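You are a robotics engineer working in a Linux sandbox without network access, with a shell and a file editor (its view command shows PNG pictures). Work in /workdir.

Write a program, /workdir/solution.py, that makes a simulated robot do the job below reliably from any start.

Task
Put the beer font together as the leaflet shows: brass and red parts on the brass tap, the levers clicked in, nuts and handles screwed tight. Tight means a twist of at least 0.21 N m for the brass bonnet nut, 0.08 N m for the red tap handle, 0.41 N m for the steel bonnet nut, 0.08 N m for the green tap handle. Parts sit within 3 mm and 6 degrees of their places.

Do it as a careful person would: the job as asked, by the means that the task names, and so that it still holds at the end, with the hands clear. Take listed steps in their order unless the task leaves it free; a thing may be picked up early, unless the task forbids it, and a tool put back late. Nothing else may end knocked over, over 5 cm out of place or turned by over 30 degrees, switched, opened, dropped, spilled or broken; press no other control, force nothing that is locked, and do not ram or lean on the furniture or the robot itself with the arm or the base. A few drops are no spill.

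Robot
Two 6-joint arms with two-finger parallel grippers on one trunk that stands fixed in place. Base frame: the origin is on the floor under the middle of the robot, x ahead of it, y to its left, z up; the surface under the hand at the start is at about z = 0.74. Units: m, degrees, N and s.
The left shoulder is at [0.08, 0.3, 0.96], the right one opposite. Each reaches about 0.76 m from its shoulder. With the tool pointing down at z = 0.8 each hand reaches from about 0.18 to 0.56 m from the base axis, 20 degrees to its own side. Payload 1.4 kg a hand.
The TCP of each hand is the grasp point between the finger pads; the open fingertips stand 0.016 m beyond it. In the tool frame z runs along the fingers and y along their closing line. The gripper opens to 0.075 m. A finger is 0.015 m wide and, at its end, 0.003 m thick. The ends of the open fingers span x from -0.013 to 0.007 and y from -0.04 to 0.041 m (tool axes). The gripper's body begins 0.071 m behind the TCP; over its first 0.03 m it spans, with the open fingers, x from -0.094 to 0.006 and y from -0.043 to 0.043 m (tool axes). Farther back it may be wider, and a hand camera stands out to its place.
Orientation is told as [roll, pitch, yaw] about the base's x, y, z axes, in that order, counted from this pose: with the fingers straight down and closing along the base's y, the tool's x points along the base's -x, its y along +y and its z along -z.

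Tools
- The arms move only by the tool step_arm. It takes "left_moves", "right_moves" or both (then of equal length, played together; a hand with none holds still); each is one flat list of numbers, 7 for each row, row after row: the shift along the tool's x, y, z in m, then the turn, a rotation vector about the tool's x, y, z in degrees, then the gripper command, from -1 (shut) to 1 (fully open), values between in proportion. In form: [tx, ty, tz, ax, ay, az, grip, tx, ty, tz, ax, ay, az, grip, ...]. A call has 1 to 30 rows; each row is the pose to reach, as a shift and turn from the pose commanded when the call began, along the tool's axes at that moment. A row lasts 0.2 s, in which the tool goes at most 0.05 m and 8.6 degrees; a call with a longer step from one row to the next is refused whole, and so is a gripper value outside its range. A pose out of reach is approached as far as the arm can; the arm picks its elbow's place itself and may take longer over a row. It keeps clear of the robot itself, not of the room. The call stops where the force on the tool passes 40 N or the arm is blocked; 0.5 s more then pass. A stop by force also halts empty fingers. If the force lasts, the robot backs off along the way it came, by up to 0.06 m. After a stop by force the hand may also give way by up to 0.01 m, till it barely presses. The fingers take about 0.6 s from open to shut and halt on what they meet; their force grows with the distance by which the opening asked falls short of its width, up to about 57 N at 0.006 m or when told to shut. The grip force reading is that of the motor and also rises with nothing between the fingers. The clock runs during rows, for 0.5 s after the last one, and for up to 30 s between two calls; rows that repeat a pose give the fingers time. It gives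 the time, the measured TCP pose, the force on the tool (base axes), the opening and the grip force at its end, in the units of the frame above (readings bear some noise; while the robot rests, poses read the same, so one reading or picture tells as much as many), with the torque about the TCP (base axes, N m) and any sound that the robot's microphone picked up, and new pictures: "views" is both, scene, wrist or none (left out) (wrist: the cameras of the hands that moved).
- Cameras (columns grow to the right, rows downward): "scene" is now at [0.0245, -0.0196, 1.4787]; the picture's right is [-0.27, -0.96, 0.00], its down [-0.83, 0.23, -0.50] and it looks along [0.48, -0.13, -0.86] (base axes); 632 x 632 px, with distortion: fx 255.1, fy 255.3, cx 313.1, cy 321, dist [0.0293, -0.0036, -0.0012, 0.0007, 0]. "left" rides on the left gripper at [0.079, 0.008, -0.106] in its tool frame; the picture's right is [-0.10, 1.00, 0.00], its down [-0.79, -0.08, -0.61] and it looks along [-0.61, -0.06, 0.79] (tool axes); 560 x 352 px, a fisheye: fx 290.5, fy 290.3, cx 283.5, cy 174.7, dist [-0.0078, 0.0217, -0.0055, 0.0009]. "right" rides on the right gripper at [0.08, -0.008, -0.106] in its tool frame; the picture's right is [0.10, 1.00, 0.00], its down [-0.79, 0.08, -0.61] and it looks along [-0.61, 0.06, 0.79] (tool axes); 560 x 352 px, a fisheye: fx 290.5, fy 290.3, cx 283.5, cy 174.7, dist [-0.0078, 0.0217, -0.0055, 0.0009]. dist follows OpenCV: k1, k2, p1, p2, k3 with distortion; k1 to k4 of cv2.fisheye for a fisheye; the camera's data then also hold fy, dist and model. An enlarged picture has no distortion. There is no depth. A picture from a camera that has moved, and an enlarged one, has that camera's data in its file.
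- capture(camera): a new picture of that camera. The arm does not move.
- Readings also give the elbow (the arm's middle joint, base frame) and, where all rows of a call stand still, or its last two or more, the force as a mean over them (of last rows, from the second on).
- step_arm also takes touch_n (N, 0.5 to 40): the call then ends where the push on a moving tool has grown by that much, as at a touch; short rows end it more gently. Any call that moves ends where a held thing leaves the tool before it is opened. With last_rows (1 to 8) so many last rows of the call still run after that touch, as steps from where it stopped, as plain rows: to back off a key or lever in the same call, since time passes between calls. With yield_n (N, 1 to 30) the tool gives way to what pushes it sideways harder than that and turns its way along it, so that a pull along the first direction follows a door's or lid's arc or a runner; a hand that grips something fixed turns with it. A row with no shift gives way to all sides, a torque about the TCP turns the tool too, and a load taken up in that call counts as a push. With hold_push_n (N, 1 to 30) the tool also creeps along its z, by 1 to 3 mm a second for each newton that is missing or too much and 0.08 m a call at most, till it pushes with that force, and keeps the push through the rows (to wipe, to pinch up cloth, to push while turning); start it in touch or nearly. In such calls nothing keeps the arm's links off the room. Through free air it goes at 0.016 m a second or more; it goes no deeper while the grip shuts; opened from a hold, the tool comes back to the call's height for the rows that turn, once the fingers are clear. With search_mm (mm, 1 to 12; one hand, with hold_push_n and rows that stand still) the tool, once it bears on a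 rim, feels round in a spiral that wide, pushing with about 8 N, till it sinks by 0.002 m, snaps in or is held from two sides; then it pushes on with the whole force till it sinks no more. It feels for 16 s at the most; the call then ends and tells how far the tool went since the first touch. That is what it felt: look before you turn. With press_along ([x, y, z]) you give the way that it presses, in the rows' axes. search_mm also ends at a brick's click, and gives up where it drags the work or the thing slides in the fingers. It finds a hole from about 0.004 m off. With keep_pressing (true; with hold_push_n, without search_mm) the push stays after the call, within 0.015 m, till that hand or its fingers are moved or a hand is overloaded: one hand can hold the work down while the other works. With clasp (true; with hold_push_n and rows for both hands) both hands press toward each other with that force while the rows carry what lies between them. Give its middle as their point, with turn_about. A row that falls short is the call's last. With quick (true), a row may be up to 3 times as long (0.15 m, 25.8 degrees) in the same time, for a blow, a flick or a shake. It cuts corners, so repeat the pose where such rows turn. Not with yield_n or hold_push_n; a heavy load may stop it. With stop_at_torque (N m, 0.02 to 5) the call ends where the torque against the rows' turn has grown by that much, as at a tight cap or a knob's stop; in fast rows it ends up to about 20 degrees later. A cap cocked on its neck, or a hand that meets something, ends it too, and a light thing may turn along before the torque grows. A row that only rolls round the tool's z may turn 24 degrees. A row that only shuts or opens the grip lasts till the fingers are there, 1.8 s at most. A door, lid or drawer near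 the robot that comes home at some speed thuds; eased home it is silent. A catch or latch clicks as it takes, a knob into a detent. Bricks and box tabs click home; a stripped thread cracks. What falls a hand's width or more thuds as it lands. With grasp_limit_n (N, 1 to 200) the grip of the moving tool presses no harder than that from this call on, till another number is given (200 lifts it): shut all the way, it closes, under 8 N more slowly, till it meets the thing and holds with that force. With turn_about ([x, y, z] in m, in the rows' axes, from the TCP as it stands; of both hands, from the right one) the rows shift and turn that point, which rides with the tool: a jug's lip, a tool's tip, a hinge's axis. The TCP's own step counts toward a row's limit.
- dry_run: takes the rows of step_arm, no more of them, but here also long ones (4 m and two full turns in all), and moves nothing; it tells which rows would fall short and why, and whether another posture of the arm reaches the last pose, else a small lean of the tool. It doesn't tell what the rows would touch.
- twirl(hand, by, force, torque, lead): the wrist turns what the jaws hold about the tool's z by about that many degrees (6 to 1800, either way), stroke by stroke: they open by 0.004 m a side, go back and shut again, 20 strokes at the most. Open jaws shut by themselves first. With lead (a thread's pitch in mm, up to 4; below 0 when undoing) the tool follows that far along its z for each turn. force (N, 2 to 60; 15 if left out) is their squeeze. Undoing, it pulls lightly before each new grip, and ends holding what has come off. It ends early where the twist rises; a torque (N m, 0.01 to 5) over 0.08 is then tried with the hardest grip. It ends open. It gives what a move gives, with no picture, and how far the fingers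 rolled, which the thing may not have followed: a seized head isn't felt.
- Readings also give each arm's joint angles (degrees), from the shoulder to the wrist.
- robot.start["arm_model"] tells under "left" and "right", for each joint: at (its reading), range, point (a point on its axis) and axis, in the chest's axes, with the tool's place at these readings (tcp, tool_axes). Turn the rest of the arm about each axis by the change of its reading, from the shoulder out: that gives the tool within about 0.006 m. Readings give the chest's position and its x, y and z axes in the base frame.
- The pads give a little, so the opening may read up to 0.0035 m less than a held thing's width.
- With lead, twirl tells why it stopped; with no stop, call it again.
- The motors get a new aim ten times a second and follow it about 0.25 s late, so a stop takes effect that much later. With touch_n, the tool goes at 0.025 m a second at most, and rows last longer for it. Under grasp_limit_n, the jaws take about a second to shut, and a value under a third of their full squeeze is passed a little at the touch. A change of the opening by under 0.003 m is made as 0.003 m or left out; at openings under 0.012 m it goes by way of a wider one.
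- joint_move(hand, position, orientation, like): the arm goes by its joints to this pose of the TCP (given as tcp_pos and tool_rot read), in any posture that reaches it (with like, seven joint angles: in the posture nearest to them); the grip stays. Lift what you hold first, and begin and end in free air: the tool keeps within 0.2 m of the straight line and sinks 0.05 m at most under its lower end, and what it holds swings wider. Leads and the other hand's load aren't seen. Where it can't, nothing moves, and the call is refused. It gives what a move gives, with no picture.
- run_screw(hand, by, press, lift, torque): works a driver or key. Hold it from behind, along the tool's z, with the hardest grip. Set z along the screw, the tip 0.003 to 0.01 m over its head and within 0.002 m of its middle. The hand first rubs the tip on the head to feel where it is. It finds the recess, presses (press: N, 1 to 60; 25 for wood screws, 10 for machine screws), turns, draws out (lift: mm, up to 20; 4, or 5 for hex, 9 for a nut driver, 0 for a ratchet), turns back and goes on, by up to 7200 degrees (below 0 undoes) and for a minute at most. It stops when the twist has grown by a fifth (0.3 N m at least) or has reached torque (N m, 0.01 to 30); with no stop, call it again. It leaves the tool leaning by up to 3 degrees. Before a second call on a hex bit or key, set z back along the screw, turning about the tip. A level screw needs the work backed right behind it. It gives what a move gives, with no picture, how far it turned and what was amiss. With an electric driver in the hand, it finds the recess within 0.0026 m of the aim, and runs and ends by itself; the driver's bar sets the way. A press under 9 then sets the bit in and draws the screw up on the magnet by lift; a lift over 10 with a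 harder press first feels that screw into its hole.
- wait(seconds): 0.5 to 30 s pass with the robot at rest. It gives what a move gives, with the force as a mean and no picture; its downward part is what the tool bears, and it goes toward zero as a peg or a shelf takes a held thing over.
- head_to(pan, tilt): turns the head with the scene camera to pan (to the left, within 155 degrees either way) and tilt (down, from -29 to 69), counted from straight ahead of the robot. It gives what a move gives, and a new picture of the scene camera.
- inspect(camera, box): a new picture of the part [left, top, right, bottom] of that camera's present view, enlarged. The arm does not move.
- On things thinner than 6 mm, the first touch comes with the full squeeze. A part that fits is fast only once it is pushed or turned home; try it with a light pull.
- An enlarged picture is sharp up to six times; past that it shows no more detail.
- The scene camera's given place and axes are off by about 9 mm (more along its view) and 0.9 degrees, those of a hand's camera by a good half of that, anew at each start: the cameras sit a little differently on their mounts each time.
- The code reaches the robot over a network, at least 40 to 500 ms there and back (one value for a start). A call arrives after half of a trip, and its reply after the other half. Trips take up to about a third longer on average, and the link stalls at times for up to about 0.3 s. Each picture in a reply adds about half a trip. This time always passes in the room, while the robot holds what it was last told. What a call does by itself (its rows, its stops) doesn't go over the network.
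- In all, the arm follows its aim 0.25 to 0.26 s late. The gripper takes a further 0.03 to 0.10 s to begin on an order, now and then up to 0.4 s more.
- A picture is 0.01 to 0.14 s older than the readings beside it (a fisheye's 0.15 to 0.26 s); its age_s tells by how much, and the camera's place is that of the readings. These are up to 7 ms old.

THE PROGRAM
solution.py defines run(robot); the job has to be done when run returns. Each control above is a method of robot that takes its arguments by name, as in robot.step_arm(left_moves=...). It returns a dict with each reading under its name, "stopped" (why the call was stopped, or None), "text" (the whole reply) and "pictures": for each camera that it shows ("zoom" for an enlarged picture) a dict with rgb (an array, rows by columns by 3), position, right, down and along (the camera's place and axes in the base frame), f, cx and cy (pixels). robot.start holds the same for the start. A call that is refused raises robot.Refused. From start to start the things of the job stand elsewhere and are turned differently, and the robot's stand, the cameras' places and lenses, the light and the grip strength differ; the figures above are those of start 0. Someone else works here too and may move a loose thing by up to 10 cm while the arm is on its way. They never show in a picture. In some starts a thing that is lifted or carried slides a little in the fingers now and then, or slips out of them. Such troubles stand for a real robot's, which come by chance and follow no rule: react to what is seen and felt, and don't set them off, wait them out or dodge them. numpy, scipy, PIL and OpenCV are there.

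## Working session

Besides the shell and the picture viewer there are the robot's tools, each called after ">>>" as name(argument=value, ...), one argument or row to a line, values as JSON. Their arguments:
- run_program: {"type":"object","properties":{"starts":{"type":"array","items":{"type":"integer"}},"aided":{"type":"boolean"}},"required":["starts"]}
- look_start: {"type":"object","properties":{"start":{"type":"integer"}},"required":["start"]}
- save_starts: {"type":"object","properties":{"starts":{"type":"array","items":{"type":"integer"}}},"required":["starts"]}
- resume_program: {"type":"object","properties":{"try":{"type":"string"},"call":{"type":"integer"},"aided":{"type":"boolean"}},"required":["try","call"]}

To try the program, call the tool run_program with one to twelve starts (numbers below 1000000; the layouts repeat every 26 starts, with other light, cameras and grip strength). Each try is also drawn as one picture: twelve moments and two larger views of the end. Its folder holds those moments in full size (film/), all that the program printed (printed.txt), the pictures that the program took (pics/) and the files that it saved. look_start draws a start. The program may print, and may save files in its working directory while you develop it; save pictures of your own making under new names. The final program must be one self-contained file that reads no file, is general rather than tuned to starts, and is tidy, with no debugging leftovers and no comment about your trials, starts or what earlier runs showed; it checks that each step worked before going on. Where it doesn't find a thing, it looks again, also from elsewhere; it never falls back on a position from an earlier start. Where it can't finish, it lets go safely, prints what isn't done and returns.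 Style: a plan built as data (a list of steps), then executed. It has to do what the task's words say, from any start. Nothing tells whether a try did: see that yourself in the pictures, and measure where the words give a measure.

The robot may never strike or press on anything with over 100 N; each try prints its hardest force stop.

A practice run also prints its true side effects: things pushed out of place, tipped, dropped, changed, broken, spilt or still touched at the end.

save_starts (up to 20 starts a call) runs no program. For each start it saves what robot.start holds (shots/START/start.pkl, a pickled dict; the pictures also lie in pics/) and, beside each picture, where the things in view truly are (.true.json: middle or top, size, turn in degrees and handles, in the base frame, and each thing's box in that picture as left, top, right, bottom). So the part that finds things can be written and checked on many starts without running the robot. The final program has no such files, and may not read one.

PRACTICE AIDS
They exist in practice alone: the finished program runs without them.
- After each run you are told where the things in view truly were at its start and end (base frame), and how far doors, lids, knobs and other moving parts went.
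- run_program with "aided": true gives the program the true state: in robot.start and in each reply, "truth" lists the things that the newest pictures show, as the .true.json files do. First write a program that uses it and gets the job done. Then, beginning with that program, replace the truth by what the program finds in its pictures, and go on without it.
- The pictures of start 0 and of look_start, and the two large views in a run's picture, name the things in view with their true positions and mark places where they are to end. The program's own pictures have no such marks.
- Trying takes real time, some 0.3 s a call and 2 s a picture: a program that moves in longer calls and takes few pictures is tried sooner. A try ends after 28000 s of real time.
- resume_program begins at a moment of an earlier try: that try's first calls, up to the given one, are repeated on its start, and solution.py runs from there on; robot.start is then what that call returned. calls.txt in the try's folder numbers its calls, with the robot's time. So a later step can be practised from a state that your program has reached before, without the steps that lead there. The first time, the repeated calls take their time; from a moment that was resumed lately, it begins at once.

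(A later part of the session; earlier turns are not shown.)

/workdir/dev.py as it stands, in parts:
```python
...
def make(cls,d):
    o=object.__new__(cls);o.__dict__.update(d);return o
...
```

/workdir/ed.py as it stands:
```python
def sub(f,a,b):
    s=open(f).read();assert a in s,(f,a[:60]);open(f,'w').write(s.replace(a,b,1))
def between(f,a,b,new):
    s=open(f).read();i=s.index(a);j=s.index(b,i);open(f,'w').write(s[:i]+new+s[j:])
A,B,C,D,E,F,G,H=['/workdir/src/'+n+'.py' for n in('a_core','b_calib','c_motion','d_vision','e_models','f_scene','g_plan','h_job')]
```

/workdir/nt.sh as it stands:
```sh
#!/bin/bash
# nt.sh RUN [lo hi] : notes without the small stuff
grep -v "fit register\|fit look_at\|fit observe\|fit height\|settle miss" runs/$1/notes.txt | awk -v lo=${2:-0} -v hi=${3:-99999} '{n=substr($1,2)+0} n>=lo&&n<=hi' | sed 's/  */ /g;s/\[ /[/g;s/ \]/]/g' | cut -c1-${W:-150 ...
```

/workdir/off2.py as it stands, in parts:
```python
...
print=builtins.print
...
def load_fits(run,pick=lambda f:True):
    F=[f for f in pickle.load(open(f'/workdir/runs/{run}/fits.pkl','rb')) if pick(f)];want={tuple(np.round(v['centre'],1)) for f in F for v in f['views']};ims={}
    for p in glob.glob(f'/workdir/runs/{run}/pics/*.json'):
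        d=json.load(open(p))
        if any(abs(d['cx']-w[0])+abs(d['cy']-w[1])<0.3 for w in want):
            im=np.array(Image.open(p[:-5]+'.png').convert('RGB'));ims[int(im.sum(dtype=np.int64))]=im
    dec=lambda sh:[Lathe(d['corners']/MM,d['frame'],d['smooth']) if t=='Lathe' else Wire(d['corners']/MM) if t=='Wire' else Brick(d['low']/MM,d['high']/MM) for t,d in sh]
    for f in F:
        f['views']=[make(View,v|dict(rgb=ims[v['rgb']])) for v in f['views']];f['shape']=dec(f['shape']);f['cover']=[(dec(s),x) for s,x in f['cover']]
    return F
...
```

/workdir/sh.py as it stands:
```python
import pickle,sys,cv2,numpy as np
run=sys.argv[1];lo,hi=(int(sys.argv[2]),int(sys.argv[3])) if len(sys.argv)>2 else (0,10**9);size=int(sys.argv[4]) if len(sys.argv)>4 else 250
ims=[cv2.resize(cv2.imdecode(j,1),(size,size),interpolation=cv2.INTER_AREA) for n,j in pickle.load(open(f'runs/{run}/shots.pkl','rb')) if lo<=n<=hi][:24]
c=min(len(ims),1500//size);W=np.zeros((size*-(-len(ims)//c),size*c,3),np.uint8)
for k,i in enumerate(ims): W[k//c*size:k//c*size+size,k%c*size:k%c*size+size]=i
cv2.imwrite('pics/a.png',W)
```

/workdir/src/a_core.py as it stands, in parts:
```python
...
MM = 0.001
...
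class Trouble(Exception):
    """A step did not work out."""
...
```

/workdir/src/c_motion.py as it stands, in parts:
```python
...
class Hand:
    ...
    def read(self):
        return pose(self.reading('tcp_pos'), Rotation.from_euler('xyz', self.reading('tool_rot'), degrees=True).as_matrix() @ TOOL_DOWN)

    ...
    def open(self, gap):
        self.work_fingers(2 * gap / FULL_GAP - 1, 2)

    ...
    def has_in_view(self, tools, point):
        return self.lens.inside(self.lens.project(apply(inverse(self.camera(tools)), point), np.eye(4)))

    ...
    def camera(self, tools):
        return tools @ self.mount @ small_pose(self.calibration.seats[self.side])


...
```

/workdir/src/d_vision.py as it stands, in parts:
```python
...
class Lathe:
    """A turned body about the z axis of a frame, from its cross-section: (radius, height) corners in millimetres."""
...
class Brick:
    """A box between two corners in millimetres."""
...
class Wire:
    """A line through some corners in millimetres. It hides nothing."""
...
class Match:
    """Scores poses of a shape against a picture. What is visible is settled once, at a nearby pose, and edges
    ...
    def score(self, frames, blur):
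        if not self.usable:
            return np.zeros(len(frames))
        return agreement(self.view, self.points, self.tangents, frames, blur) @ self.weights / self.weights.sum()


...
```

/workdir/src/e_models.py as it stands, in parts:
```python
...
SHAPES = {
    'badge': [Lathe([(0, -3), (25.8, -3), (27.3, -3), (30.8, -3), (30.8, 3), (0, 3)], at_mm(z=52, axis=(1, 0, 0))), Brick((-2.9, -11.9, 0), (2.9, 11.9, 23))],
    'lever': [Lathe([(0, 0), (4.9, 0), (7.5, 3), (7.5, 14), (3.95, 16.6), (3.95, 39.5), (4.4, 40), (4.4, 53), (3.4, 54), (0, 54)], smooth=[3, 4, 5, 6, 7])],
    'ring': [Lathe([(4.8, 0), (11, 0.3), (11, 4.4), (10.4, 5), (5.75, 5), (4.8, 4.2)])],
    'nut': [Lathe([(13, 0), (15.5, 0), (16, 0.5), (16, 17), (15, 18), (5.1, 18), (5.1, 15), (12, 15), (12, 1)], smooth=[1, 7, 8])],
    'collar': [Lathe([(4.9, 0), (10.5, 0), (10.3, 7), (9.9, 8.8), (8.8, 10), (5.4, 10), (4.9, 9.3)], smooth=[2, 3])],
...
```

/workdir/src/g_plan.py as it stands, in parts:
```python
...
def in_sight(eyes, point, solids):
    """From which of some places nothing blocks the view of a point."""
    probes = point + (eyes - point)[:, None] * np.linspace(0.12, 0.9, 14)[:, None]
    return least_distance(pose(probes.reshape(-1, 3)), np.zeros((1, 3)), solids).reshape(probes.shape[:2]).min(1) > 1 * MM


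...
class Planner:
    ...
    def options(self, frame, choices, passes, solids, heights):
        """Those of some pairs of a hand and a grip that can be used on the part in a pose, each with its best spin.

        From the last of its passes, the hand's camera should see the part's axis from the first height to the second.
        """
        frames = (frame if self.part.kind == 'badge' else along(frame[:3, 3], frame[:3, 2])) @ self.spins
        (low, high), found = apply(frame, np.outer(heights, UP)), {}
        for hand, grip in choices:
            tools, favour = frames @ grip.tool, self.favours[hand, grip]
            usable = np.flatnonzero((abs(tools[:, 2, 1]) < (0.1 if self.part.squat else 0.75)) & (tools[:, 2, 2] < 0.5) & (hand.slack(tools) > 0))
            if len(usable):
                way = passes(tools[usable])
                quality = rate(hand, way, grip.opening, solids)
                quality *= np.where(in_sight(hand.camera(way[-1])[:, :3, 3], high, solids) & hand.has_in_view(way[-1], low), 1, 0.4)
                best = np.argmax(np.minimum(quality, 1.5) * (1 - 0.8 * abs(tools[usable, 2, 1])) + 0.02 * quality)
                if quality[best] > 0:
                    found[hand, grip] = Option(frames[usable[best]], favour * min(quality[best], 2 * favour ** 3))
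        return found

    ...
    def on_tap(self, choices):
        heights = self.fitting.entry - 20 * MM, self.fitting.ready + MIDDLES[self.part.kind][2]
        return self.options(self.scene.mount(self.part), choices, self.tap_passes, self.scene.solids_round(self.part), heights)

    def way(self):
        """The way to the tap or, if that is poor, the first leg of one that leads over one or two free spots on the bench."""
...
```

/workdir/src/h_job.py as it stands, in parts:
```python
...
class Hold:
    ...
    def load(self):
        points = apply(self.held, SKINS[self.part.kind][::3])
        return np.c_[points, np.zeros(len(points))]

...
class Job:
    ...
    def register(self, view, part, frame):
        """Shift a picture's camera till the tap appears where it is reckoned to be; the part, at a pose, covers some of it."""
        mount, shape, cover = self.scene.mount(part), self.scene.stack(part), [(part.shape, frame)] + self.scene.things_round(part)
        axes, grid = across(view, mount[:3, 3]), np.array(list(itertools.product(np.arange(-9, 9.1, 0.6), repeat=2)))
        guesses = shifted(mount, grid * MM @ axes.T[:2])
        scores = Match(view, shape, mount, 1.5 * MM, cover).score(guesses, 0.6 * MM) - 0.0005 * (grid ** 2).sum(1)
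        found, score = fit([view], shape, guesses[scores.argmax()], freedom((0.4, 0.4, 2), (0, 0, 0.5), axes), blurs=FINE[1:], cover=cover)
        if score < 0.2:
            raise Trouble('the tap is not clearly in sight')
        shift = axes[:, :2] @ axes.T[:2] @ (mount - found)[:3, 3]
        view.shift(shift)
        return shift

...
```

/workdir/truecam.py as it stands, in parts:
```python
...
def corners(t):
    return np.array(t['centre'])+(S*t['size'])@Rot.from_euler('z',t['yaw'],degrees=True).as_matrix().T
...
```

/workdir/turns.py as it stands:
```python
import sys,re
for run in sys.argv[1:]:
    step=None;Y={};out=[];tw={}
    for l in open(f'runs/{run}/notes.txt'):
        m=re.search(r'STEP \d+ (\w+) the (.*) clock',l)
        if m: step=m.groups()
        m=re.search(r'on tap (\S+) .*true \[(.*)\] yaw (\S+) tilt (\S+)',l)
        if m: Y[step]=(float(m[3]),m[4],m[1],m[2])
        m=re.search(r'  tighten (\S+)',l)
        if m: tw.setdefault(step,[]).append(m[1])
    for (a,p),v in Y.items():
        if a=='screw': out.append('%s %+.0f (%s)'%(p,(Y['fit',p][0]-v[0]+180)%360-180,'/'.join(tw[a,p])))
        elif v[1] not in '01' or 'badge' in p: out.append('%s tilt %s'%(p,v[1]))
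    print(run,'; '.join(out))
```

```bash
cd /workdir && python3 turns.py 044_start{13,53,54,55,57,58}; W=170 ./nt.sh 044_start54 95 150 | grep -v "fit spot"; awk '{n=substr($1,2)+0} n>=385&&n<=530' runs/044_start58/notes.txt | grep -v "settle\|fit spot\|fit observe" | sed 's/  */ /g' | cut -c1-170
```

```text
044_start13 red badge tilt 0; green badge tilt 0; brass nut +20 (0.54); red handle +0 (0.28); steel nut +21 (0.57/0.61/0.61); green handle +1 (0.30)
044_start53 red badge tilt 0; green badge tilt 0; brass nut +21 (0.45); red handle -1 (0.32); steel nut +22 (0.68/0.78); green handle +0 (0.45)
044_start54 red badge tilt 3; green badge tilt 0; brass nut +21 (0.53); red handle +15 (0.31); steel nut +23 (0.43/0.68/0.62); green handle +0 (0.37)
044_start55 red badge tilt 0; green badge tilt 0; brass nut +19 (0.47); red handle +0 (0.49); steel nut +18 (0.70); green handle +0 (0.28)
044_start57 red badge tilt 0; green badge tilt 0; brass nut +22 (0.42/0.53); red handle +0 (0.27/0.42); steel nut +23 (0.54/0.57/0.55); green handle +1 (0.40)
044_start58 red badge tilt 0; green badge tilt 0; brass nut +19 (0.47); red handle +0 (0.28); steel nut +22 (0.56/0.60/0.68); green handle -2 (0.28)
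[103] survey font [524.9 -141.9 742.3] 4 bbad [-1 -1 0] sbad [-3 -5 0] blev [-3 -2 -1] slev [-3 -5 0] brin [-3 -1 0] srin [-3 -4 0] bnut [-1 -1 0] snut [-2 -3 0] bcol [-2
[103] STEP 1 fit the red badge clock 162.7 cpu 60
[103] way red badge right tap m 1.08 w 61 at [527.1 63.8 797.4] take head 26 lean 65 side -0 leave head -0 lean 65 side 0
[113] squeeze 30 gap 60.7 F [-1.3 -1.1 0.5] head 26 lean 65 side -0
[117] spotter head -70 lean 64 side -0
[120] seen [-2. 2.5 17.1] tilt [2. -0.7] err [0. 2.6 2.2] F [1.3 0.9 -0.2] gap 60.7 true [0.611, -0.076, 1.051] yaw -90.0 tilt 1
[124] seen [-1. 0.4 4.3] tilt [-0.1 -0.3] err [-0.4 2.8 2.2] F [0.9 0.5 -0.4] gap 60.7 true [0.61, -0.077, 1.038] yaw -90.0 tilt 1
[128] seen [-0.7 -0.5 3.6] tilt [0.4 0.1] err [-0.6 2.9 2.] F [0.8 1.1 -1.2] gap 60.7 true [0.611, -0.078, 1.037] yaw -90.0 tilt 1
[132] seen [0.8 0.5 3.4] tilt [-0. -0.2] err [-0.5 2.7 2.] F [0.7 -0.2 -0.7] gap 60.7 true [0.612, -0.077, 1.037] yaw -91.0 tilt 1
[136] seen [0.6 0.3 3.7] tilt [0.1 0.] err [-0.3 2.7 2.1] F [1.9 0.8 0.4] gap 60.7 true [0.612, -0.077, 1.038] yaw -91.0 tilt 1
[140] seen [1.2 -0.1 -1.7] tilt [-0.3 -0.2] err [-0.7 2.2 2.2] F [-1.3 -0.6 0.4] gap 60.7 true [0.612, -0.078, 1.033] yaw -91.0 tilt 1
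[144] seen [0.1 -0.3 -5.7] tilt [-0. 0.1] err [-0. 0.9 1.5] F [1.3 0. 0.4] gap 60.7 true [0.612, -0.078, 1.029] yaw -90.0 tilt 1
[148] seen [-0.2 -0.1 -14.3] tilt [0.6 -0.] err [0.4 1.5 2.1] F [0.3 0.4 -0.2] gap 60.7 true [0.612, -0.078, 1.02] yaw -90.0 tilt 1
[387] fit register 0.49 d [-0.5 0.4 0.5] r [ 0.2 -0.1 -0.1] 0.2s
[388] fit register 0.45 d [0.8 1.6 0. ] r [0. 0.1 0. ] 0.2s
[388] fit height_on_tap 0.61 d [ 0. 0.2 -0.1] r [ 0.3 0.6 -0. ] 0.1s
[388] fit height_on_tap 0.57 d [ 0.1 0.3 -2. ] r [ 1.4 -0.2 0. ] 0.1s
[388] fit height_on_tap 0.31 d [ 0.1 0.2 -3.2] r [ 1.9 -0.1 0. ] 0.1s
[388] fit height_on_tap 0.07 d [0.3 0.1 0.1] r [-0.5 0.5 0. ] 0.1s
[388] fit height_on_tap 0.24 d [0.4 1.3 1. ] r [-3.3 2.3 -0. ] 0.1s
[388] on tap 9.9 (10.0) score 0.61 true [0.628, 0.072, 0.991] yaw -138.0 tilt 0
[388] STEP 8 fit the red handle clock 741.7 cpu 110
[388] way red handle left tap m 0.81 w 24 at [424.1 234.8 750.7] take head -118 lean 2 side 0 leave head -50 lean 90 side 0
[396] squeeze 45 gap 23.7 F [ 0.5 -0.8 3.6] head -118 lean 5 side -0
[399] spotter head 70 lean 77 side 0
[402] fit register 0.26 d [-3.8 6.2 1.9] r [ 0.2 -0.3 -0.1] 0.2s
[402] fit register 0.48 d [0.8 2.2 0.1] r [0. 0.1 0. ] 0.3s
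[402] seen [-1.9 4.5 41.4] tilt [ 1.2 -0.7] err [ 0.2 3.7 -8.3] F [-0.3 0.7 0. ] gap 23.7 true [0.626, 0.072, 1.073] yaw -152.0 tilt 2
[406] fit register 0.20 d [-1.2 1.6 -0.2] r [-0.1 0.1 0. ] 0.2s
[406] PRINT fit the red handle: the tap is not clearly in sight
[407] STEP 8 fit the red handle clock 779.5 cpu 114
[410] spotter head 50 lean 77 side 0
[413] fit register 0.33 d [-0.4 0.7 0.2] r [ 0.1 -0.2 -0.1] 0.2s
[413] fit register 0.47 d [1. 1. 0.2] r [-0. -0.1 -0. ] 0.3s
[413] seen [ 1. 1.6 43.9] tilt [ 0.4 -1.3] err [ 3.5 1.9 -13.5] F [-0.3 -0.9 -0.9] gap 23.7 true [0.626, 0.068, 1.082] yaw -152.0 tilt 2
[417] fit register 0.29 d [-1.5 1.8 0.1] r [-0.3 0.3 0.1] 0.1s
[417] fit register 0.48 d [1. 0.8 0.2] r [-0. -0. -0.] 0.3s
[417] seen [ 0.2 1.2 40.3] tilt [0.5 0.3] err [ 4. 2.5 -11.9] F [ 0.4 -0.5 -1. ] gap 23.7 true [0.625, 0.069, 1.076] yaw -152.0 tilt 1
[421] fit register 0.37 d [ 0.1 -0.1 -0.1] r [-0.4 0.5 0.1] 0.1s
[421] fit register 0.47 d [1.1 0.8 0.1] r [-0. -0. -0.] 0.3s
[421] seen [ 0.2 -0.3 40.5] tilt [0. 0.2] err [ 4.6 2.8 -11.2] F [0.3 0.4 0.2] gap 23.7 true [0.624, 0.066, 1.076] yaw -152.0 tilt 0
[425] fit register 0.09 d [-1. 0.6 -0.3] r [ 0.2 -0.2 -0. ] 0.2s
[425] PRINT fit the red handle: the tap is not clearly in sight
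[446] survey font [628.8 17.2 740.3] 4 slev [ 9 5 -2] srin [6 6 0] snut [7 8 0] scol [4 5 0] bhan [-2 4 0] shan [ 6 6 -1]
[446] STEP 8 fit the red handle clock 836.1 cpu 153
[446] way red handle left tap m 0.72 w 24 at [423.3 233.1 751.5] take head -117 lean 2 side 0 leave head -50 lean 90 side 0
[454] squeeze 45 gap 23.9 F [-0.3 -0.5 1.1] head -118 lean 6 side 0
[458] spotter head 20 lean 90 side -0
[461] fit register 0.23 d [-2.5 3.8 1.5] r [-0. 0. 0.] 0.2s
[461] fit register 0.43 d [ 0.2 -0.1 0.2] r [0.1 0. 0. ] 0.3s
[461] seen [ 0. 1.7 40.2] tilt [ 1.7 -0.5] err [ 1.9 1. -9.3] F [-0.4 0.1 -0.3] gap 23.9 true [0.626, 0.071, 1.072] yaw -153.0 tilt 3
[465] fit register 0.21 d [-1.1 1.1 0. ] r [-0.2 0.3 0.1] 0.2s
[465] fit register 0.43 d [ 0.3 -0. 0.4] r [0.2 0.1 0. ] 0.3s
[465] seen [ 0.2 0.5 39.8] tilt [ 0.2 -0.4] err [ 1.9 0.6 -9.1] F [ 0.9 -1. 1. ] gap 23.9 true [0.625, 0.07, 1.072] yaw -153.0 tilt 1
[469] fit register 0.13 d [-0.1 0.6 0.1] r [ 0.2 -0.3 -0. ] 0.2s
[469] PRINT fit the red handle: the tap is not clearly in sight
[470] STEP 8 fit the red handle clock 916.4 cpu 159
[473] spotter head 49 lean 90 side -0
[476] fit register 0.32 d [ 0.6 -0.7 0.2] r [-0.2 0.2 0.1] 0.2s
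[476] fit register 0.46 d [1.6 1.9 0.4] r [0.1 0.1 0. ] 0.3s
[476] seen [-1.2 2.8 42.3] tilt [0.3 0.3] err [ 1.6 2.8 -17. ] F [-0.3 -0.4 -0.7] gap 23.9 true [0.625, 0.071, 1.082] yaw -153.0 tilt 1
[480] fit register 0.34 d [-2.7 3.6 0.4] r [-0. 0.1 0. ] 0.2s
[480] fit register 0.46 d [1.6 1.9 0.4] r [0.1 0.1 0. ] 0.3s
[480] seen [ 0.1 0.2 41.8] tilt [ 0.3 -0.3] err [ 2.2 2.2 -13.7] F [-0.6 0.1 -0.8] gap 23.9 true [0.626, 0.068, 1.079] yaw -153.0 tilt 1
[484] fit register 0.11 d [-0.2 0.5 -0.4] r [ 0.3 -0.5 -0.1] 0.2s
[484] PRINT fit the red handle: the tap is not clearly in sight
[505] survey font [628.8 17.2 740.3] 4 slev [ 9 5 -2] srin [6 6 0] snut [7 8 0] scol [4 5 0] bhan [-2 4 0] shan [ 6 6 -1]
[505] STEP 8 fit the red handle clock 967.5 cpu 191
[505] way red handle left tap m 0.54 w 21 at [422.9 232.7 751.5] take head -117 lean 26 side 0 leave head -20 lean 62 side 0
[513] squeeze 45 gap 22.1 F [ 0.1 -0.2 2.4] head -118 lean 22 side -0
[517] spotter head 69 lean 77 side 0
[520] fit register 0.44 d [-0.5 0.2 0.4] r [ 0.3 -0.1 -0.2] 0.2s
[520] fit register 0.48 d [1.1 2.4 0.2] r [0. 0. 0.] 0.3s
[520] seen [-5.1 0.3 46.1] tilt [ 3.9 -2.2] err [-0.5 -2.4 -0.4] F [ 0.9 -1.4 -0.2] gap 22.1 true [0.625, 0.071, 1.069] yaw -121.0 tilt 4
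[524] fit register 0.42 d [ 0.5 -0. -0.1] r [ 0.4 -0.2 -0.2] 0.2s
[524] fit register 0.49 d [ 0.6 2.5 -0.2] r [0. 0. 0.] 0.3s
[524] seen [-0.2 -0.2 40.4] tilt [ 0.5 -0.2] err [-0.5 -2.6 -0.5] F [ 1.5 -1.6 -0.1] gap 22.1 true [0.628, 0.072, 1.064] yaw -121.0 tilt 1
[528] fit register 0.43 d [ 1.1 -0.4 -0.1] r [ 0.4 -0.2 -0.1] 0.2s
[528] fit register 0.47 d [ 1.1 2.4 -0.2] r [-0. -0. -0.] 0.3s
[528] seen [ 0.2 -0.2 31.8] tilt [0.2 0. ] err [-0.4 -2.7 -0.3] F [ 1.1 -0.6 -0.4] gap 22.1 true [0.628, 0.072, 1.055] yaw -121.0 tilt 1
```

```bash
cd /workdir && W=170 ./nt.sh 044_start54 148 165 | grep -v "fit spot"; python3 sh.py 044_start58 400 425 330
```

```text
[148] seen [-0.2 -0.1 -14.3] tilt [0.6 -0.] err [0.4 1.5 2.1] F [0.3 0.4 -0.2] gap 60.7 true [0.612, -0.078, 1.02] yaw -90.0 tilt 1
[153] seen [0. -0.2 -17.] tilt [0.2 -0.1] err [-0.3 2. 2.2] F [-1.4 0.1 -0.5] gap 60.7 true [0.612, -0.078, 1.017] yaw -90.0 tilt 1
[158] on tap -17.4 (-17.5) score 0.72 true [0.61, -0.078, 1.017] yaw -90.0 tilt 3
[158] STEP 2 fit the green badge clock 298.0 cpu 72
[158] way green badge right tap m 1.19 w 61 at [499.3 -489.6 797.4] take head -1 lean 50 side 0 leave head -0 lean 50 side 0
```

View /workdir/pics/a.png

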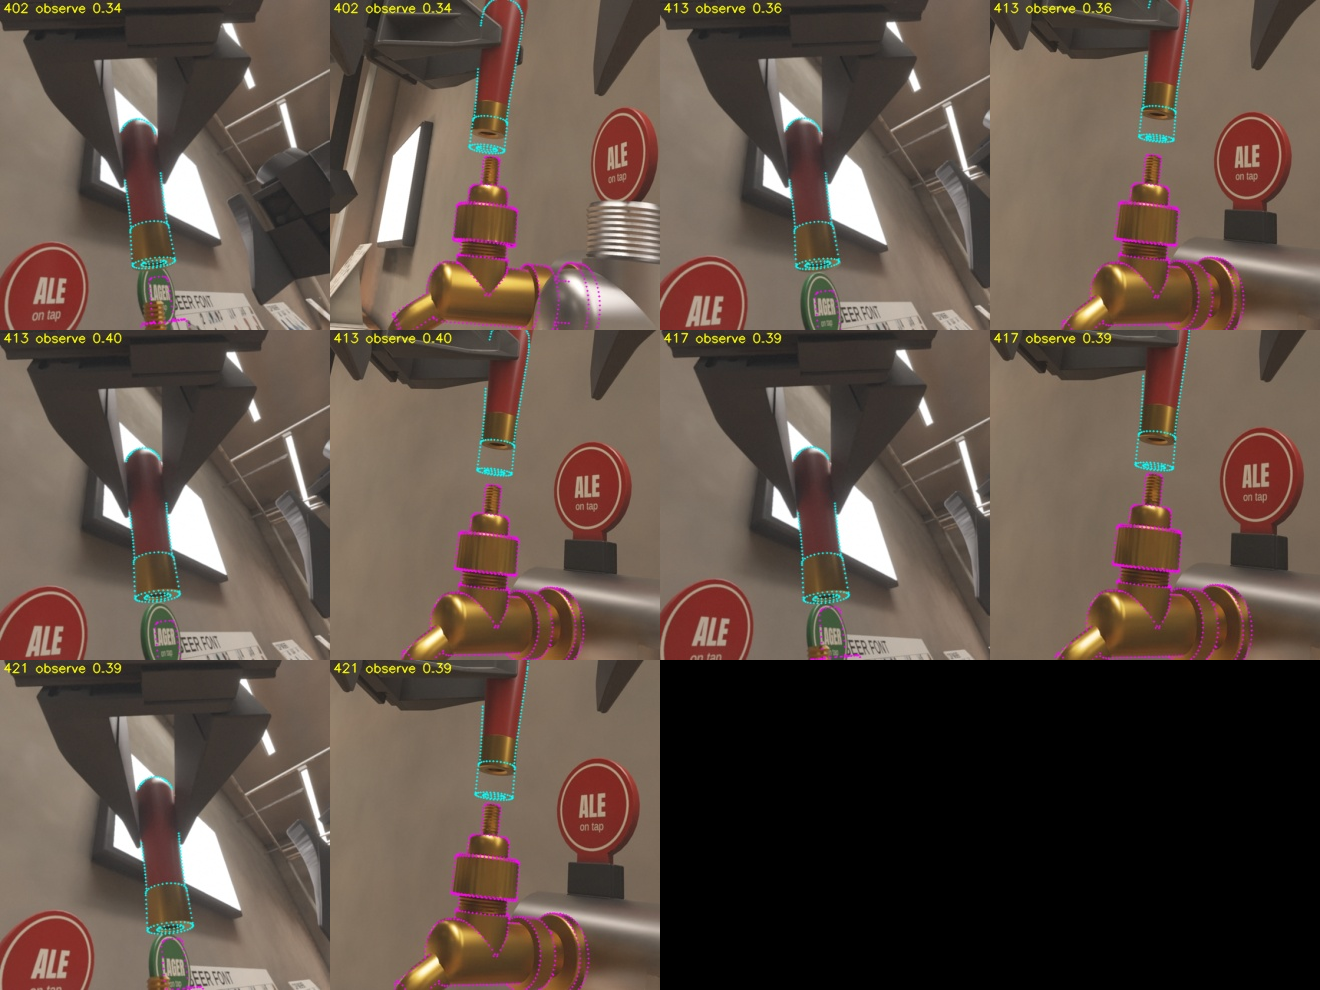

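```bash
cd /workdir && cat > t77.py <<'E'
exec(open('off2.py').read())
import sys,collections
R=collections.defaultdict(list)
def kind_of(sh):
    for k,s in SHAPES.items():
        if len(s)==len(sh) and s[0].corners.shape==sh[0].corners.shape and np.allclose(s[0].corners,sh[0].corners,atol=0.001): return k
for run in sorted(os.listdir('runs')):
    if not run.startswith(('043','044')) or not os.path.exists(f'runs/{run}/fits.pkl'): continue
    F=load_fits(run,lambda f:f['who']=='observe')
    for a,b in zip(F[::2],F[1::2]):
        f=b if b['s']>a['s']+0.04 else a
        m=Match(f['views'][1],f['shape'],f['P'],1.5*MM,f['cover']);side=m.score(f['P'][None],0.2*MM)[0]
        R[kind_of(f['shape'])].append((round(float(side),2),round(f['s'],2),len(m.points),run[2:].replace('start',''),f['n']))
        for v in f['views']: v.fields.clear()
for k,v in R.items():
    print(k,len(v),np.percentile([x[0] for x in v],[1,5,20,50]).round(2).tolist(),sorted(v)[:12])
E
python3 t77.py
```

```text
badge 134 [0.47, 0.51, 0.54, 0.58] [(0.44, 0.56, 217, '3_33', 161), (0.46, 0.58, 202, '3_35', 120), (0.48, 0.53, 105, '4_57', 163), (0.49, 0.6, 302, '3_15', 162), (0.49, 0.62, 235, '4_13', 128), (0.5, 0.46, 295, '4_53', 152), (0.5, 0.61, 222, '4_13', 173), (0.51, 0.46, 246, '4_53', 160), (0.51, 0.57, 288, '3_35', 141), (0.51, 0.6, 146, '3_33', 173), (0.51, 0.63, 348, '4_58', 132), (0.52, 0.58, 301, '4_55', 125)]
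lever 82 [0.28, 0.33, 0.38, 0.46] [(0.21, 0.29, 106, '4_57', 586), (0.3, 0.37, 60, '3_14', 565), (0.32, 0.39, 60, '3_35', 552), (0.32, 0.39, 97, '4_55', 574), (0.33, 0.35, 87, '3_14', 549), (0.33, 0.48, 75, '3_0', 230), (0.34, 0.34, 58, '3_0', 580), (0.34, 0.36, 84, '3_0', 576), (0.34, 0.39, 84, '4_13', 542), (0.36, 0.38, 65, '4_55', 582), (0.36, 0.42, 115, '4_55', 209), (0.37, 0.36, 81, '3_0', 572)]
ring 110 [0.28, 0.32, 0.39, 0.46] [(0.15, 0.29, 79, '3_35', 581), (0.28, 0.36, 72, '4_54', 259), (0.29, 0.36, 77, '3_15', 284), (0.29, 0.36, 81, '4_54', 251), (0.31, 0.34, 93, '3_35', 247), (0.31, 0.37, 78, '3_35', 259), (0.33, 0.38, 71, '4_54', 255), (0.33, 0.4, 67, '3_0', 273), (0.34, 0.42, 93, '3_14', 229), (0.36, 0.36, 80, '3_35', 251), (0.36, 0.38, 78, '4_53', 245), (0.36, 0.42, 85, '4_54', 593)]
nut 103 [0.32, 0.44, 0.49, 0.54] [(0.27, 0.42, 198, '3_35', 621), (0.32, 0.46, 204, '4_54', 618), (0.37, 0.45, 190, '4_53', 601), (0.41, 0.46, 152, '4_54', 630), (0.42, 0.48, 145, '4_55', 668), (0.44, 0.52, 196, '4_13', 604), (0.45, 0.48, 171, '4_53', 605), (0.45, 0.5, 141, '3_35', 294), (0.45, 0.53, 184, '3_35', 625), (0.46, 0.54, 133, '3_0', 307), (0.47, 0.48, 156, '4_13', 612), (0.47, 0.51, 137, '3_35', 633)]
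collar 116 [0.31, 0.34, 0.41, 0.46] [(0.3, 0.37, 22, '3_15', 811), (0.31, 0.4, 80, '4_53', 737), (0.33, 0.38, 31, '4_55', 421), (0.34, 0.37, 33, '4_53', 745), (0.34, 0.41, 85, '4_53', 733), (0.34, 0.42, 72, '4_53', 741), (0.34, 0.45, 67, '3_15', 807), (0.35, 0.44, 84, '3_35', 402), (0.37, 0.37, 21, '4_57', 840), (0.37, 0.4, 35, '4_55', 777), (0.37, 0.42, 69, '4_58', 937), (0.37, 0.43, 78, '4_54', 773)]
handle 126 [0.19, 0.29, 0.54, 0.62] [(0.17, 0.31, 218, '4_58', 461), (0.19, 0.31, 194, '4_58', 465), (0.19, 0.33, 230, '4_58', 476), (0.23, 0.34, 214, '4_58', 402), (0.23, 0.36, 208, '4_58', 480), (0.28, 0.39, 188, '4_58', 421), (0.28, 0.39, 189, '4_58', 417), (0.3, 0.4, 201, '4_58', 413), (0.41, 0.45, 206, '4_58', 988), (0.44, 0.41, 174, '4_54', 435), (0.46, 0.46, 177, '4_58', 996), (0.46, 0.46, 207, '4_58', 992)]
```

```bash
cd /workdir && cat > t78.py <<'E'
exec(open('off2.py').read())
R=[]
dec=lambda sh:[Lathe(d['corners']/MM,d['frame'],d['smooth']) if t=='Lathe' else Wire(d['corners']/MM) if t=='Wire' else Brick(d['low']/MM,d['high']/MM) for t,d in sh]
for run in sorted(os.listdir('runs')):
    if not run.startswith(('044',)) or not os.path.exists(f'runs/{run}/fits.pkl'): continue
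    for f in pickle.load(open(f'runs/{run}/fits.pkl','rb')):
        if f['who']!='register': continue
        c=f['views'][0];v=make(View,c|dict(rgb=np.zeros((int(round(1*600)),600,3),np.uint8)))
        R.append((f,run))
import glob
sz=Image.open(glob.glob('runs/044_start58/pics/*zoom*.png')[40]).size;print(sz)
out=[]
for f,run in R:
    v=make(View,f['views'][0]|dict(rgb=np.zeros((sz[1],sz[0],3),np.uint8)))
    m=Match(v,dec(f['shape']),f['P'],1.5*MM,[(dec(s),x) for s,x in f['cover']])
    out.append((round(float(m.weights.sum())),round(f['s'],2),run[9:],f['n'],len(f['shape'])))
print(np.percentile([o[0] for o in out],[1,5,20,50]));print(sorted(out)[:40]);print(sorted(out,key=lambda o:o[1])[:30])
E
python3 t78.py
```

```text
(560, 560)
[ 32.   38.   68.6 117. ]
[(12, 0.33, '58', 413, 10), (16, 0.37, '58', 421, 10), (19, 0.29, '58', 417, 10), (19, 0.32, '58', 476, 10), (20, 0.34, '58', 480, 10), (23, 0.2, '58', 406, 10), (23, 0.21, '58', 465, 10), (23, 0.23, '58', 461, 10), (23, 0.26, '58', 402, 10), (32, 0.09, '58', 425, 10), (32, 0.76, '55', 163, 1), (33, 0.11, '58', 484, 10), (33, 0.77, '57', 112, 1), (34, 0.59, '13', 124, 1), (34, 0.6, '54', 185, 1), (34, 0.61, '13', 128, 1), (34, 0.62, '54', 181, 1), (34, 0.63, '13', 133, 1), (35, 0.13, '58', 469, 10), (35, 0.6, '54', 190, 1), (36, 0.41, '55', 574, 6), (36, 0.7, '54', 173, 1), (36, 0.71, '54', 177, 1), (37, 0.47, '57', 163, 1), (37, 0.52, '57', 419, 10), (37, 0.53, '13', 173, 1), (37, 0.54, '13', 169, 1), (37, 0.54, '53', 130, 1), (37, 0.54, '55', 179, 1), (37, 0.55, '53', 126, 1), (37, 0.56, '13', 178, 1), (37, 0.56, '53', 135, 1), (37, 0.56, '53', 169, 1), (37, 0.57, '53', 164, 1), (37, 0.57, '55', 188, 1), (37, 0.57, '57', 168, 1), (37, 0.59, '53', 160, 1), (37, 0.6, '54', 148, 1), (37, 0.6, '54', 153, 1), (37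, 0.63, '54', 144, 1)]
[(32, 0.09, '58', 425, 10), (33, 0.11, '58', 484, 10), (35, 0.13, '58', 469, 10), (23, 0.2, '58', 406, 10), (55, 0.21, '57', 586, 6), (23, 0.21, '58', 465, 10), (23, 0.23, '58', 461, 10), (23, 0.26, '58', 402, 10), (19, 0.29, '58', 417, 10), (199, 0.3, '13', 794, 10), (96, 0.3, '54', 626, 8), (208, 0.31, '13', 786, 10), (83, 0.31, '54', 630, 8), (117, 0.31, '58', 1004, 10), (205, 0.32, '13', 790, 10), (194, 0.32, '13', 798, 10), (19, 0.32, '58', 476, 10), (43, 0.32, '58', 660, 6), (116, 0.32, '58', 1000, 10), (196, 0.33, '13', 803, 10), (96, 0.33, '53', 714, 8), (102, 0.33, '54', 622, 8), (194, 0.33, '54', 816, 10), (185, 0.33, '54', 820, 10), (193, 0.33, '54', 825, 10), (12, 0.33, '58', 413, 10), (102, 0.34, '13', 617, 8), (88, 0.34, '53', 613, 8), (114, 0.34, '53', 745, 9), (67, 0.34, '54', 554, 6)]
```

```bash
cd /workdir && awk '{n=substr($1,2)+0} n>=570&&n<=610' runs/044_start57/notes.txt | grep -v "settle\|fit spot\|fit height" | sed 's/  */ /g' | cut -c1-170; python3 sh.py 044_start57 580 596 330
```

```text
[578] squeeze 45 gap 7.7 F [-1.2 -0.2 4.5] head -131 lean 4 side 0
[583] spotter head 60 lean 64 side 0
[586] fit register 0.21 d [ 1.5 -0.8 0.3] r [-0.2 0.1 -0. ] 0.1s
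[586] fit register 0.41 d [ 1.2 1.3 -0.7] r [-0.1 -0.2 0. ] 0.2s
[586] fit observe 0.29 d [ 1.7 -1. 0.4] r [ 0.7 -0.5 0. ] 0.2s
[586] fit observe 0.31 d [ 1.7 -1. 0.7] r [ 0.5 -0.8 -0.1] 0.2s
[586] seen [-1.2 -1.6 14.5] tilt [ 0.3 -0.7] err [ 0.2 -3.1 0.4] F [ 0. 1.1 -1.3] gap 7.7 true [0.576, -0.204, 1.022] yaw 164.0 tilt 1
[590] fit register 0.46 d [-1. 1.3 -0.3] r [-0.3 0.2 -0.1] 0.1s
[590] fit register 0.44 d [ 0.4 0.8 -0.3] r [ 0.1 0.2 -0. ] 0.2s
[590] fit observe 0.40 d [ 0.8 -0.5 0.4] r [-0.2 -0.3 -0.1] 0.2s
[590] fit observe 0.41 d [ 0.8 -0.5 0.5] r [-0.3 -0.3 0.2] 0.2s
[590] seen [ 0.8 -0.3 7.8] tilt [-0.4 -0.1] err [-0.5 -3.3 4.4] F [-1.2 0.4 -0.5] gap 7.7 true [0.578, -0.202, 1.011] yaw 164.0 tilt 1
[594] fit register 0.39 d [-0.7 0.3 -0.5] r [-0.2 0.1 -0.1] 0.1s
[594] fit register 0.41 d [ 0.6 0.1 -0.2] r [ 0.2 0.3 -0. ] 0.2s
[594] fit observe 0.41 d [ 0. -0. 0.] r [0.3 0.3 0.1] 0.1s
[594] fit observe 0.42 d [-0. -0. -0.1] r [0.3 0.4 0.5] 0.2s
[594] seen [ 0.5 0.2 -3.5] tilt [-0.3 -0.3] err [-0.1 -2.7 4.7] F [0.2 0.5 0.3] gap 7.7 true [0.578, -0.202, 1.0] yaw 164.0 tilt 1
[596] !! step_arm heard: snap
[600] fit register 0.38 d [-2.4 2. -0.8] r [-0.3 0.2 -0.1] 0.2s
[601] fit register 0.43 d [0.5 0.9 0.1] r [ 0.1 0.2 -0. ] 0.2s
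[601] on tap -18.0 (-18.0) score 0.50 true [0.578, -0.202, 0.985] yaw 164.0 tilt 0
[601] STEP 11 fit the steel tap's ring clock 1121.8 cpu 131
[601] way steel tap's ring right tap m 0.68 w 21 at [ 399.7 -421.2 767.5] take head -100 lean 40 side 0 leave head 10 lean 40 side 0
[609] squeeze 25 gap 20.6 F [1.5 0.3 3.2] head -100 lean 40 side -0
```

View /workdir/pics/a.png

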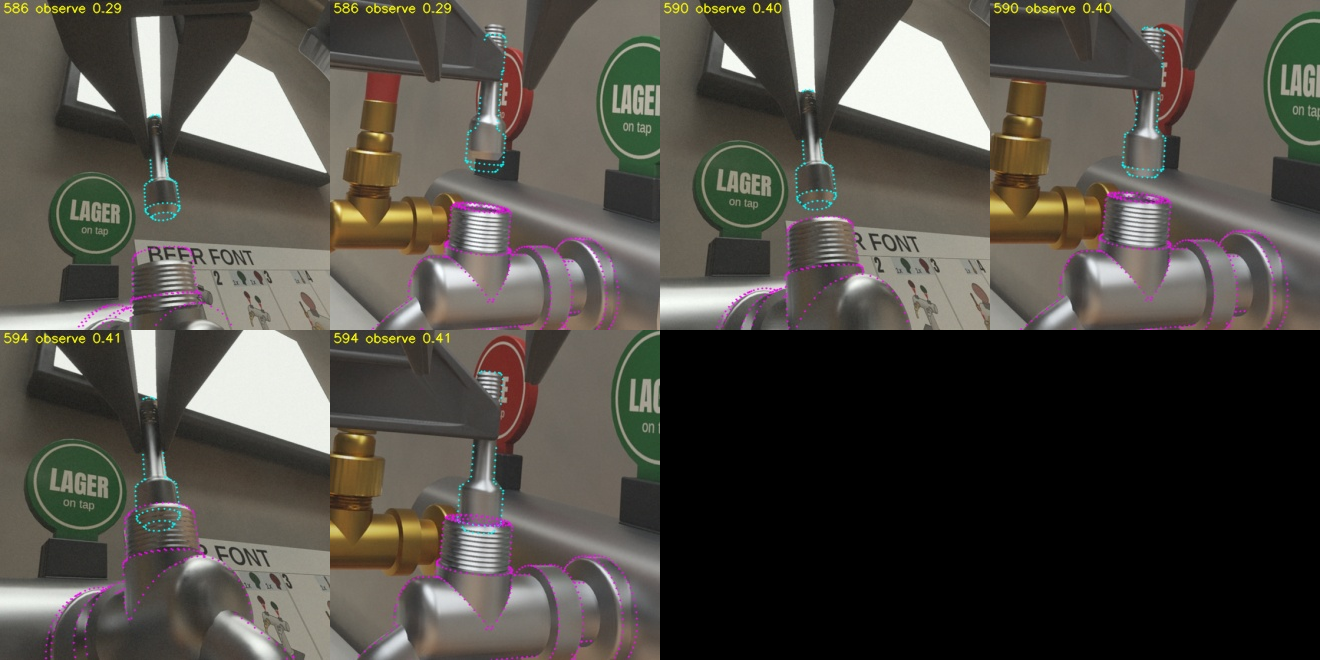

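```bash
cd /workdir && cat > p3.py <<'E'
from ed import *
sub(G,'''                quality *= np.where(in_sight(hand.camera(way[-1])[:, :3, 3], high, solids) & hand.has_in_view(way[-1], low), 1, 0.4)
''','''                seen = in_sight(hand.camera(way[-1])[:, :3, 3], high, solids) & hand.has_in_view(way[-1], low)
                quality = np.where(seen, quality, 0.35 * np.minimum(quality, 1))
''')
sub(G,"heights = self.fitting.entry - 20 * MM, self","heights = min(self.fitting.entry - 20 * MM, 6 * MM), self")
sub(H,'''        scores = Match(view, shape, mount, 1.5 * MM, cover).score(guesses, 0.6 * MM) - 0.0005 * (grid ** 2).sum(1)
''','''        match = Match(view, shape, mount, 1.5 * MM, cover)
        scores = match.score(guesses, 0.6 * MM) - 0.0005 * (grid ** 2).sum(1)
''')
sub(H,"        if score < 0.2:\n            raise Trouble('the tap is","        if score < 0.2 or match.weights.sum() < 25:\n            raise Trouble('the tap is")
E
python3 p3.py; cat > lint.py <<'E'
import ast,glob,collections,sys,builtins,re
s=''.join(open(f).read() for f in sorted(glob.glob('src/[a-x]_*.py')));t=ast.parse(s)
used=collections.Counter()
for n in ast.walk(t):
    if isinstance(n,ast.Name) and isinstance(n.ctx,ast.Load): used[n.id]+=1
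    if isinstance(n,ast.Attribute) and isinstance(n.ctx,ast.Load): used[n.attr]+=1
    if isinstance(n,ast.Constant) and isinstance(n.value,str): used[n.value]+=1
for n in ast.walk(t):
    if isinstance(n,(ast.FunctionDef,ast.ClassDef)) and not used[n.name] and not n.name.startswith('__'): print('unused def',n.name)
    if isinstance(n,ast.Attribute) and isinstance(n.ctx,ast.Store) and not used[n.attr]: print('unused attr',n.attr,n.lineno)
    if isinstance(n,ast.alias) and not used[n.asname or n.name]: print('unused import',n.name)
    if isinstance(n,ast.FunctionDef):
        L={m.id for m in ast.walk(n) if isinstance(m,ast.Name) and isinstance(m.ctx,ast.Load)}
        for m in ast.walk(n):
            v=m.id if isinstance(m,ast.Name) and isinstance(m.ctx,ast.Store) else m.arg if isinstance(m,ast.arg) else None
            if v and v not in L and v not in('_','self'): print('unused local',n.name,v)
for n in t.body:
    if isinstance(n,ast.Assign):
        for m in ast.walk(n):
            if isinstance(m,ast.Name) and isinstance(m.ctx,ast.Store) and not used[m.id]: print('unused const',m.id)
stored={n.id for n in ast.walk(t) if isinstance(n,ast.Name) and isinstance(n.ctx,ast.Store)}|{n.arg for n in ast.walk(t) if isinstance(n,ast.arg)}|{n.name for n in ast.walk(t) if isinstance(n,(ast.FunctionDef,ast.ClassDef,ast.ExceptHandler))}|{n.asname or n.name for n in ast.walk(t) if isinstance(n,ast.alias)}|set(dir(builtins))
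print('undefined',{n.id for n in ast.walk(t) if isinstance(n,ast.Name)}-stored)
L=[len(l) for l in s.split('\n')];print(len(L),'lines; over 120/130/140:',[sum(x>k for x in L) for k in (120,130,140)],max(L))
E
python3 lint.py; which black autopep8 yapf ruff
```

```text
unused def wrap
unused def run
unused def on_level
unused local edges eye
unused local edges eye
undefined set()
2280 lines; over 120/130/140: [120, 65, 37] 171which: no black in (/usr/local/sbin:/usr/local/bin:/usr/sbin:/usr/bin:/sbin:/bin)
which: no autopep8 in (/usr/local/sbin:/usr/local/bin:/usr/sbin:/usr/bin:/sbin:/bin)
which: no yapf in (/usr/local/sbin:/usr/local/bin:/usr/sbin:/usr/bin:/sbin:/bin)
which: no ruff in (/usr/local/sbin:/usr/local/bin:/usr/sbin:/usr/bin:/sbin:/bin)
```

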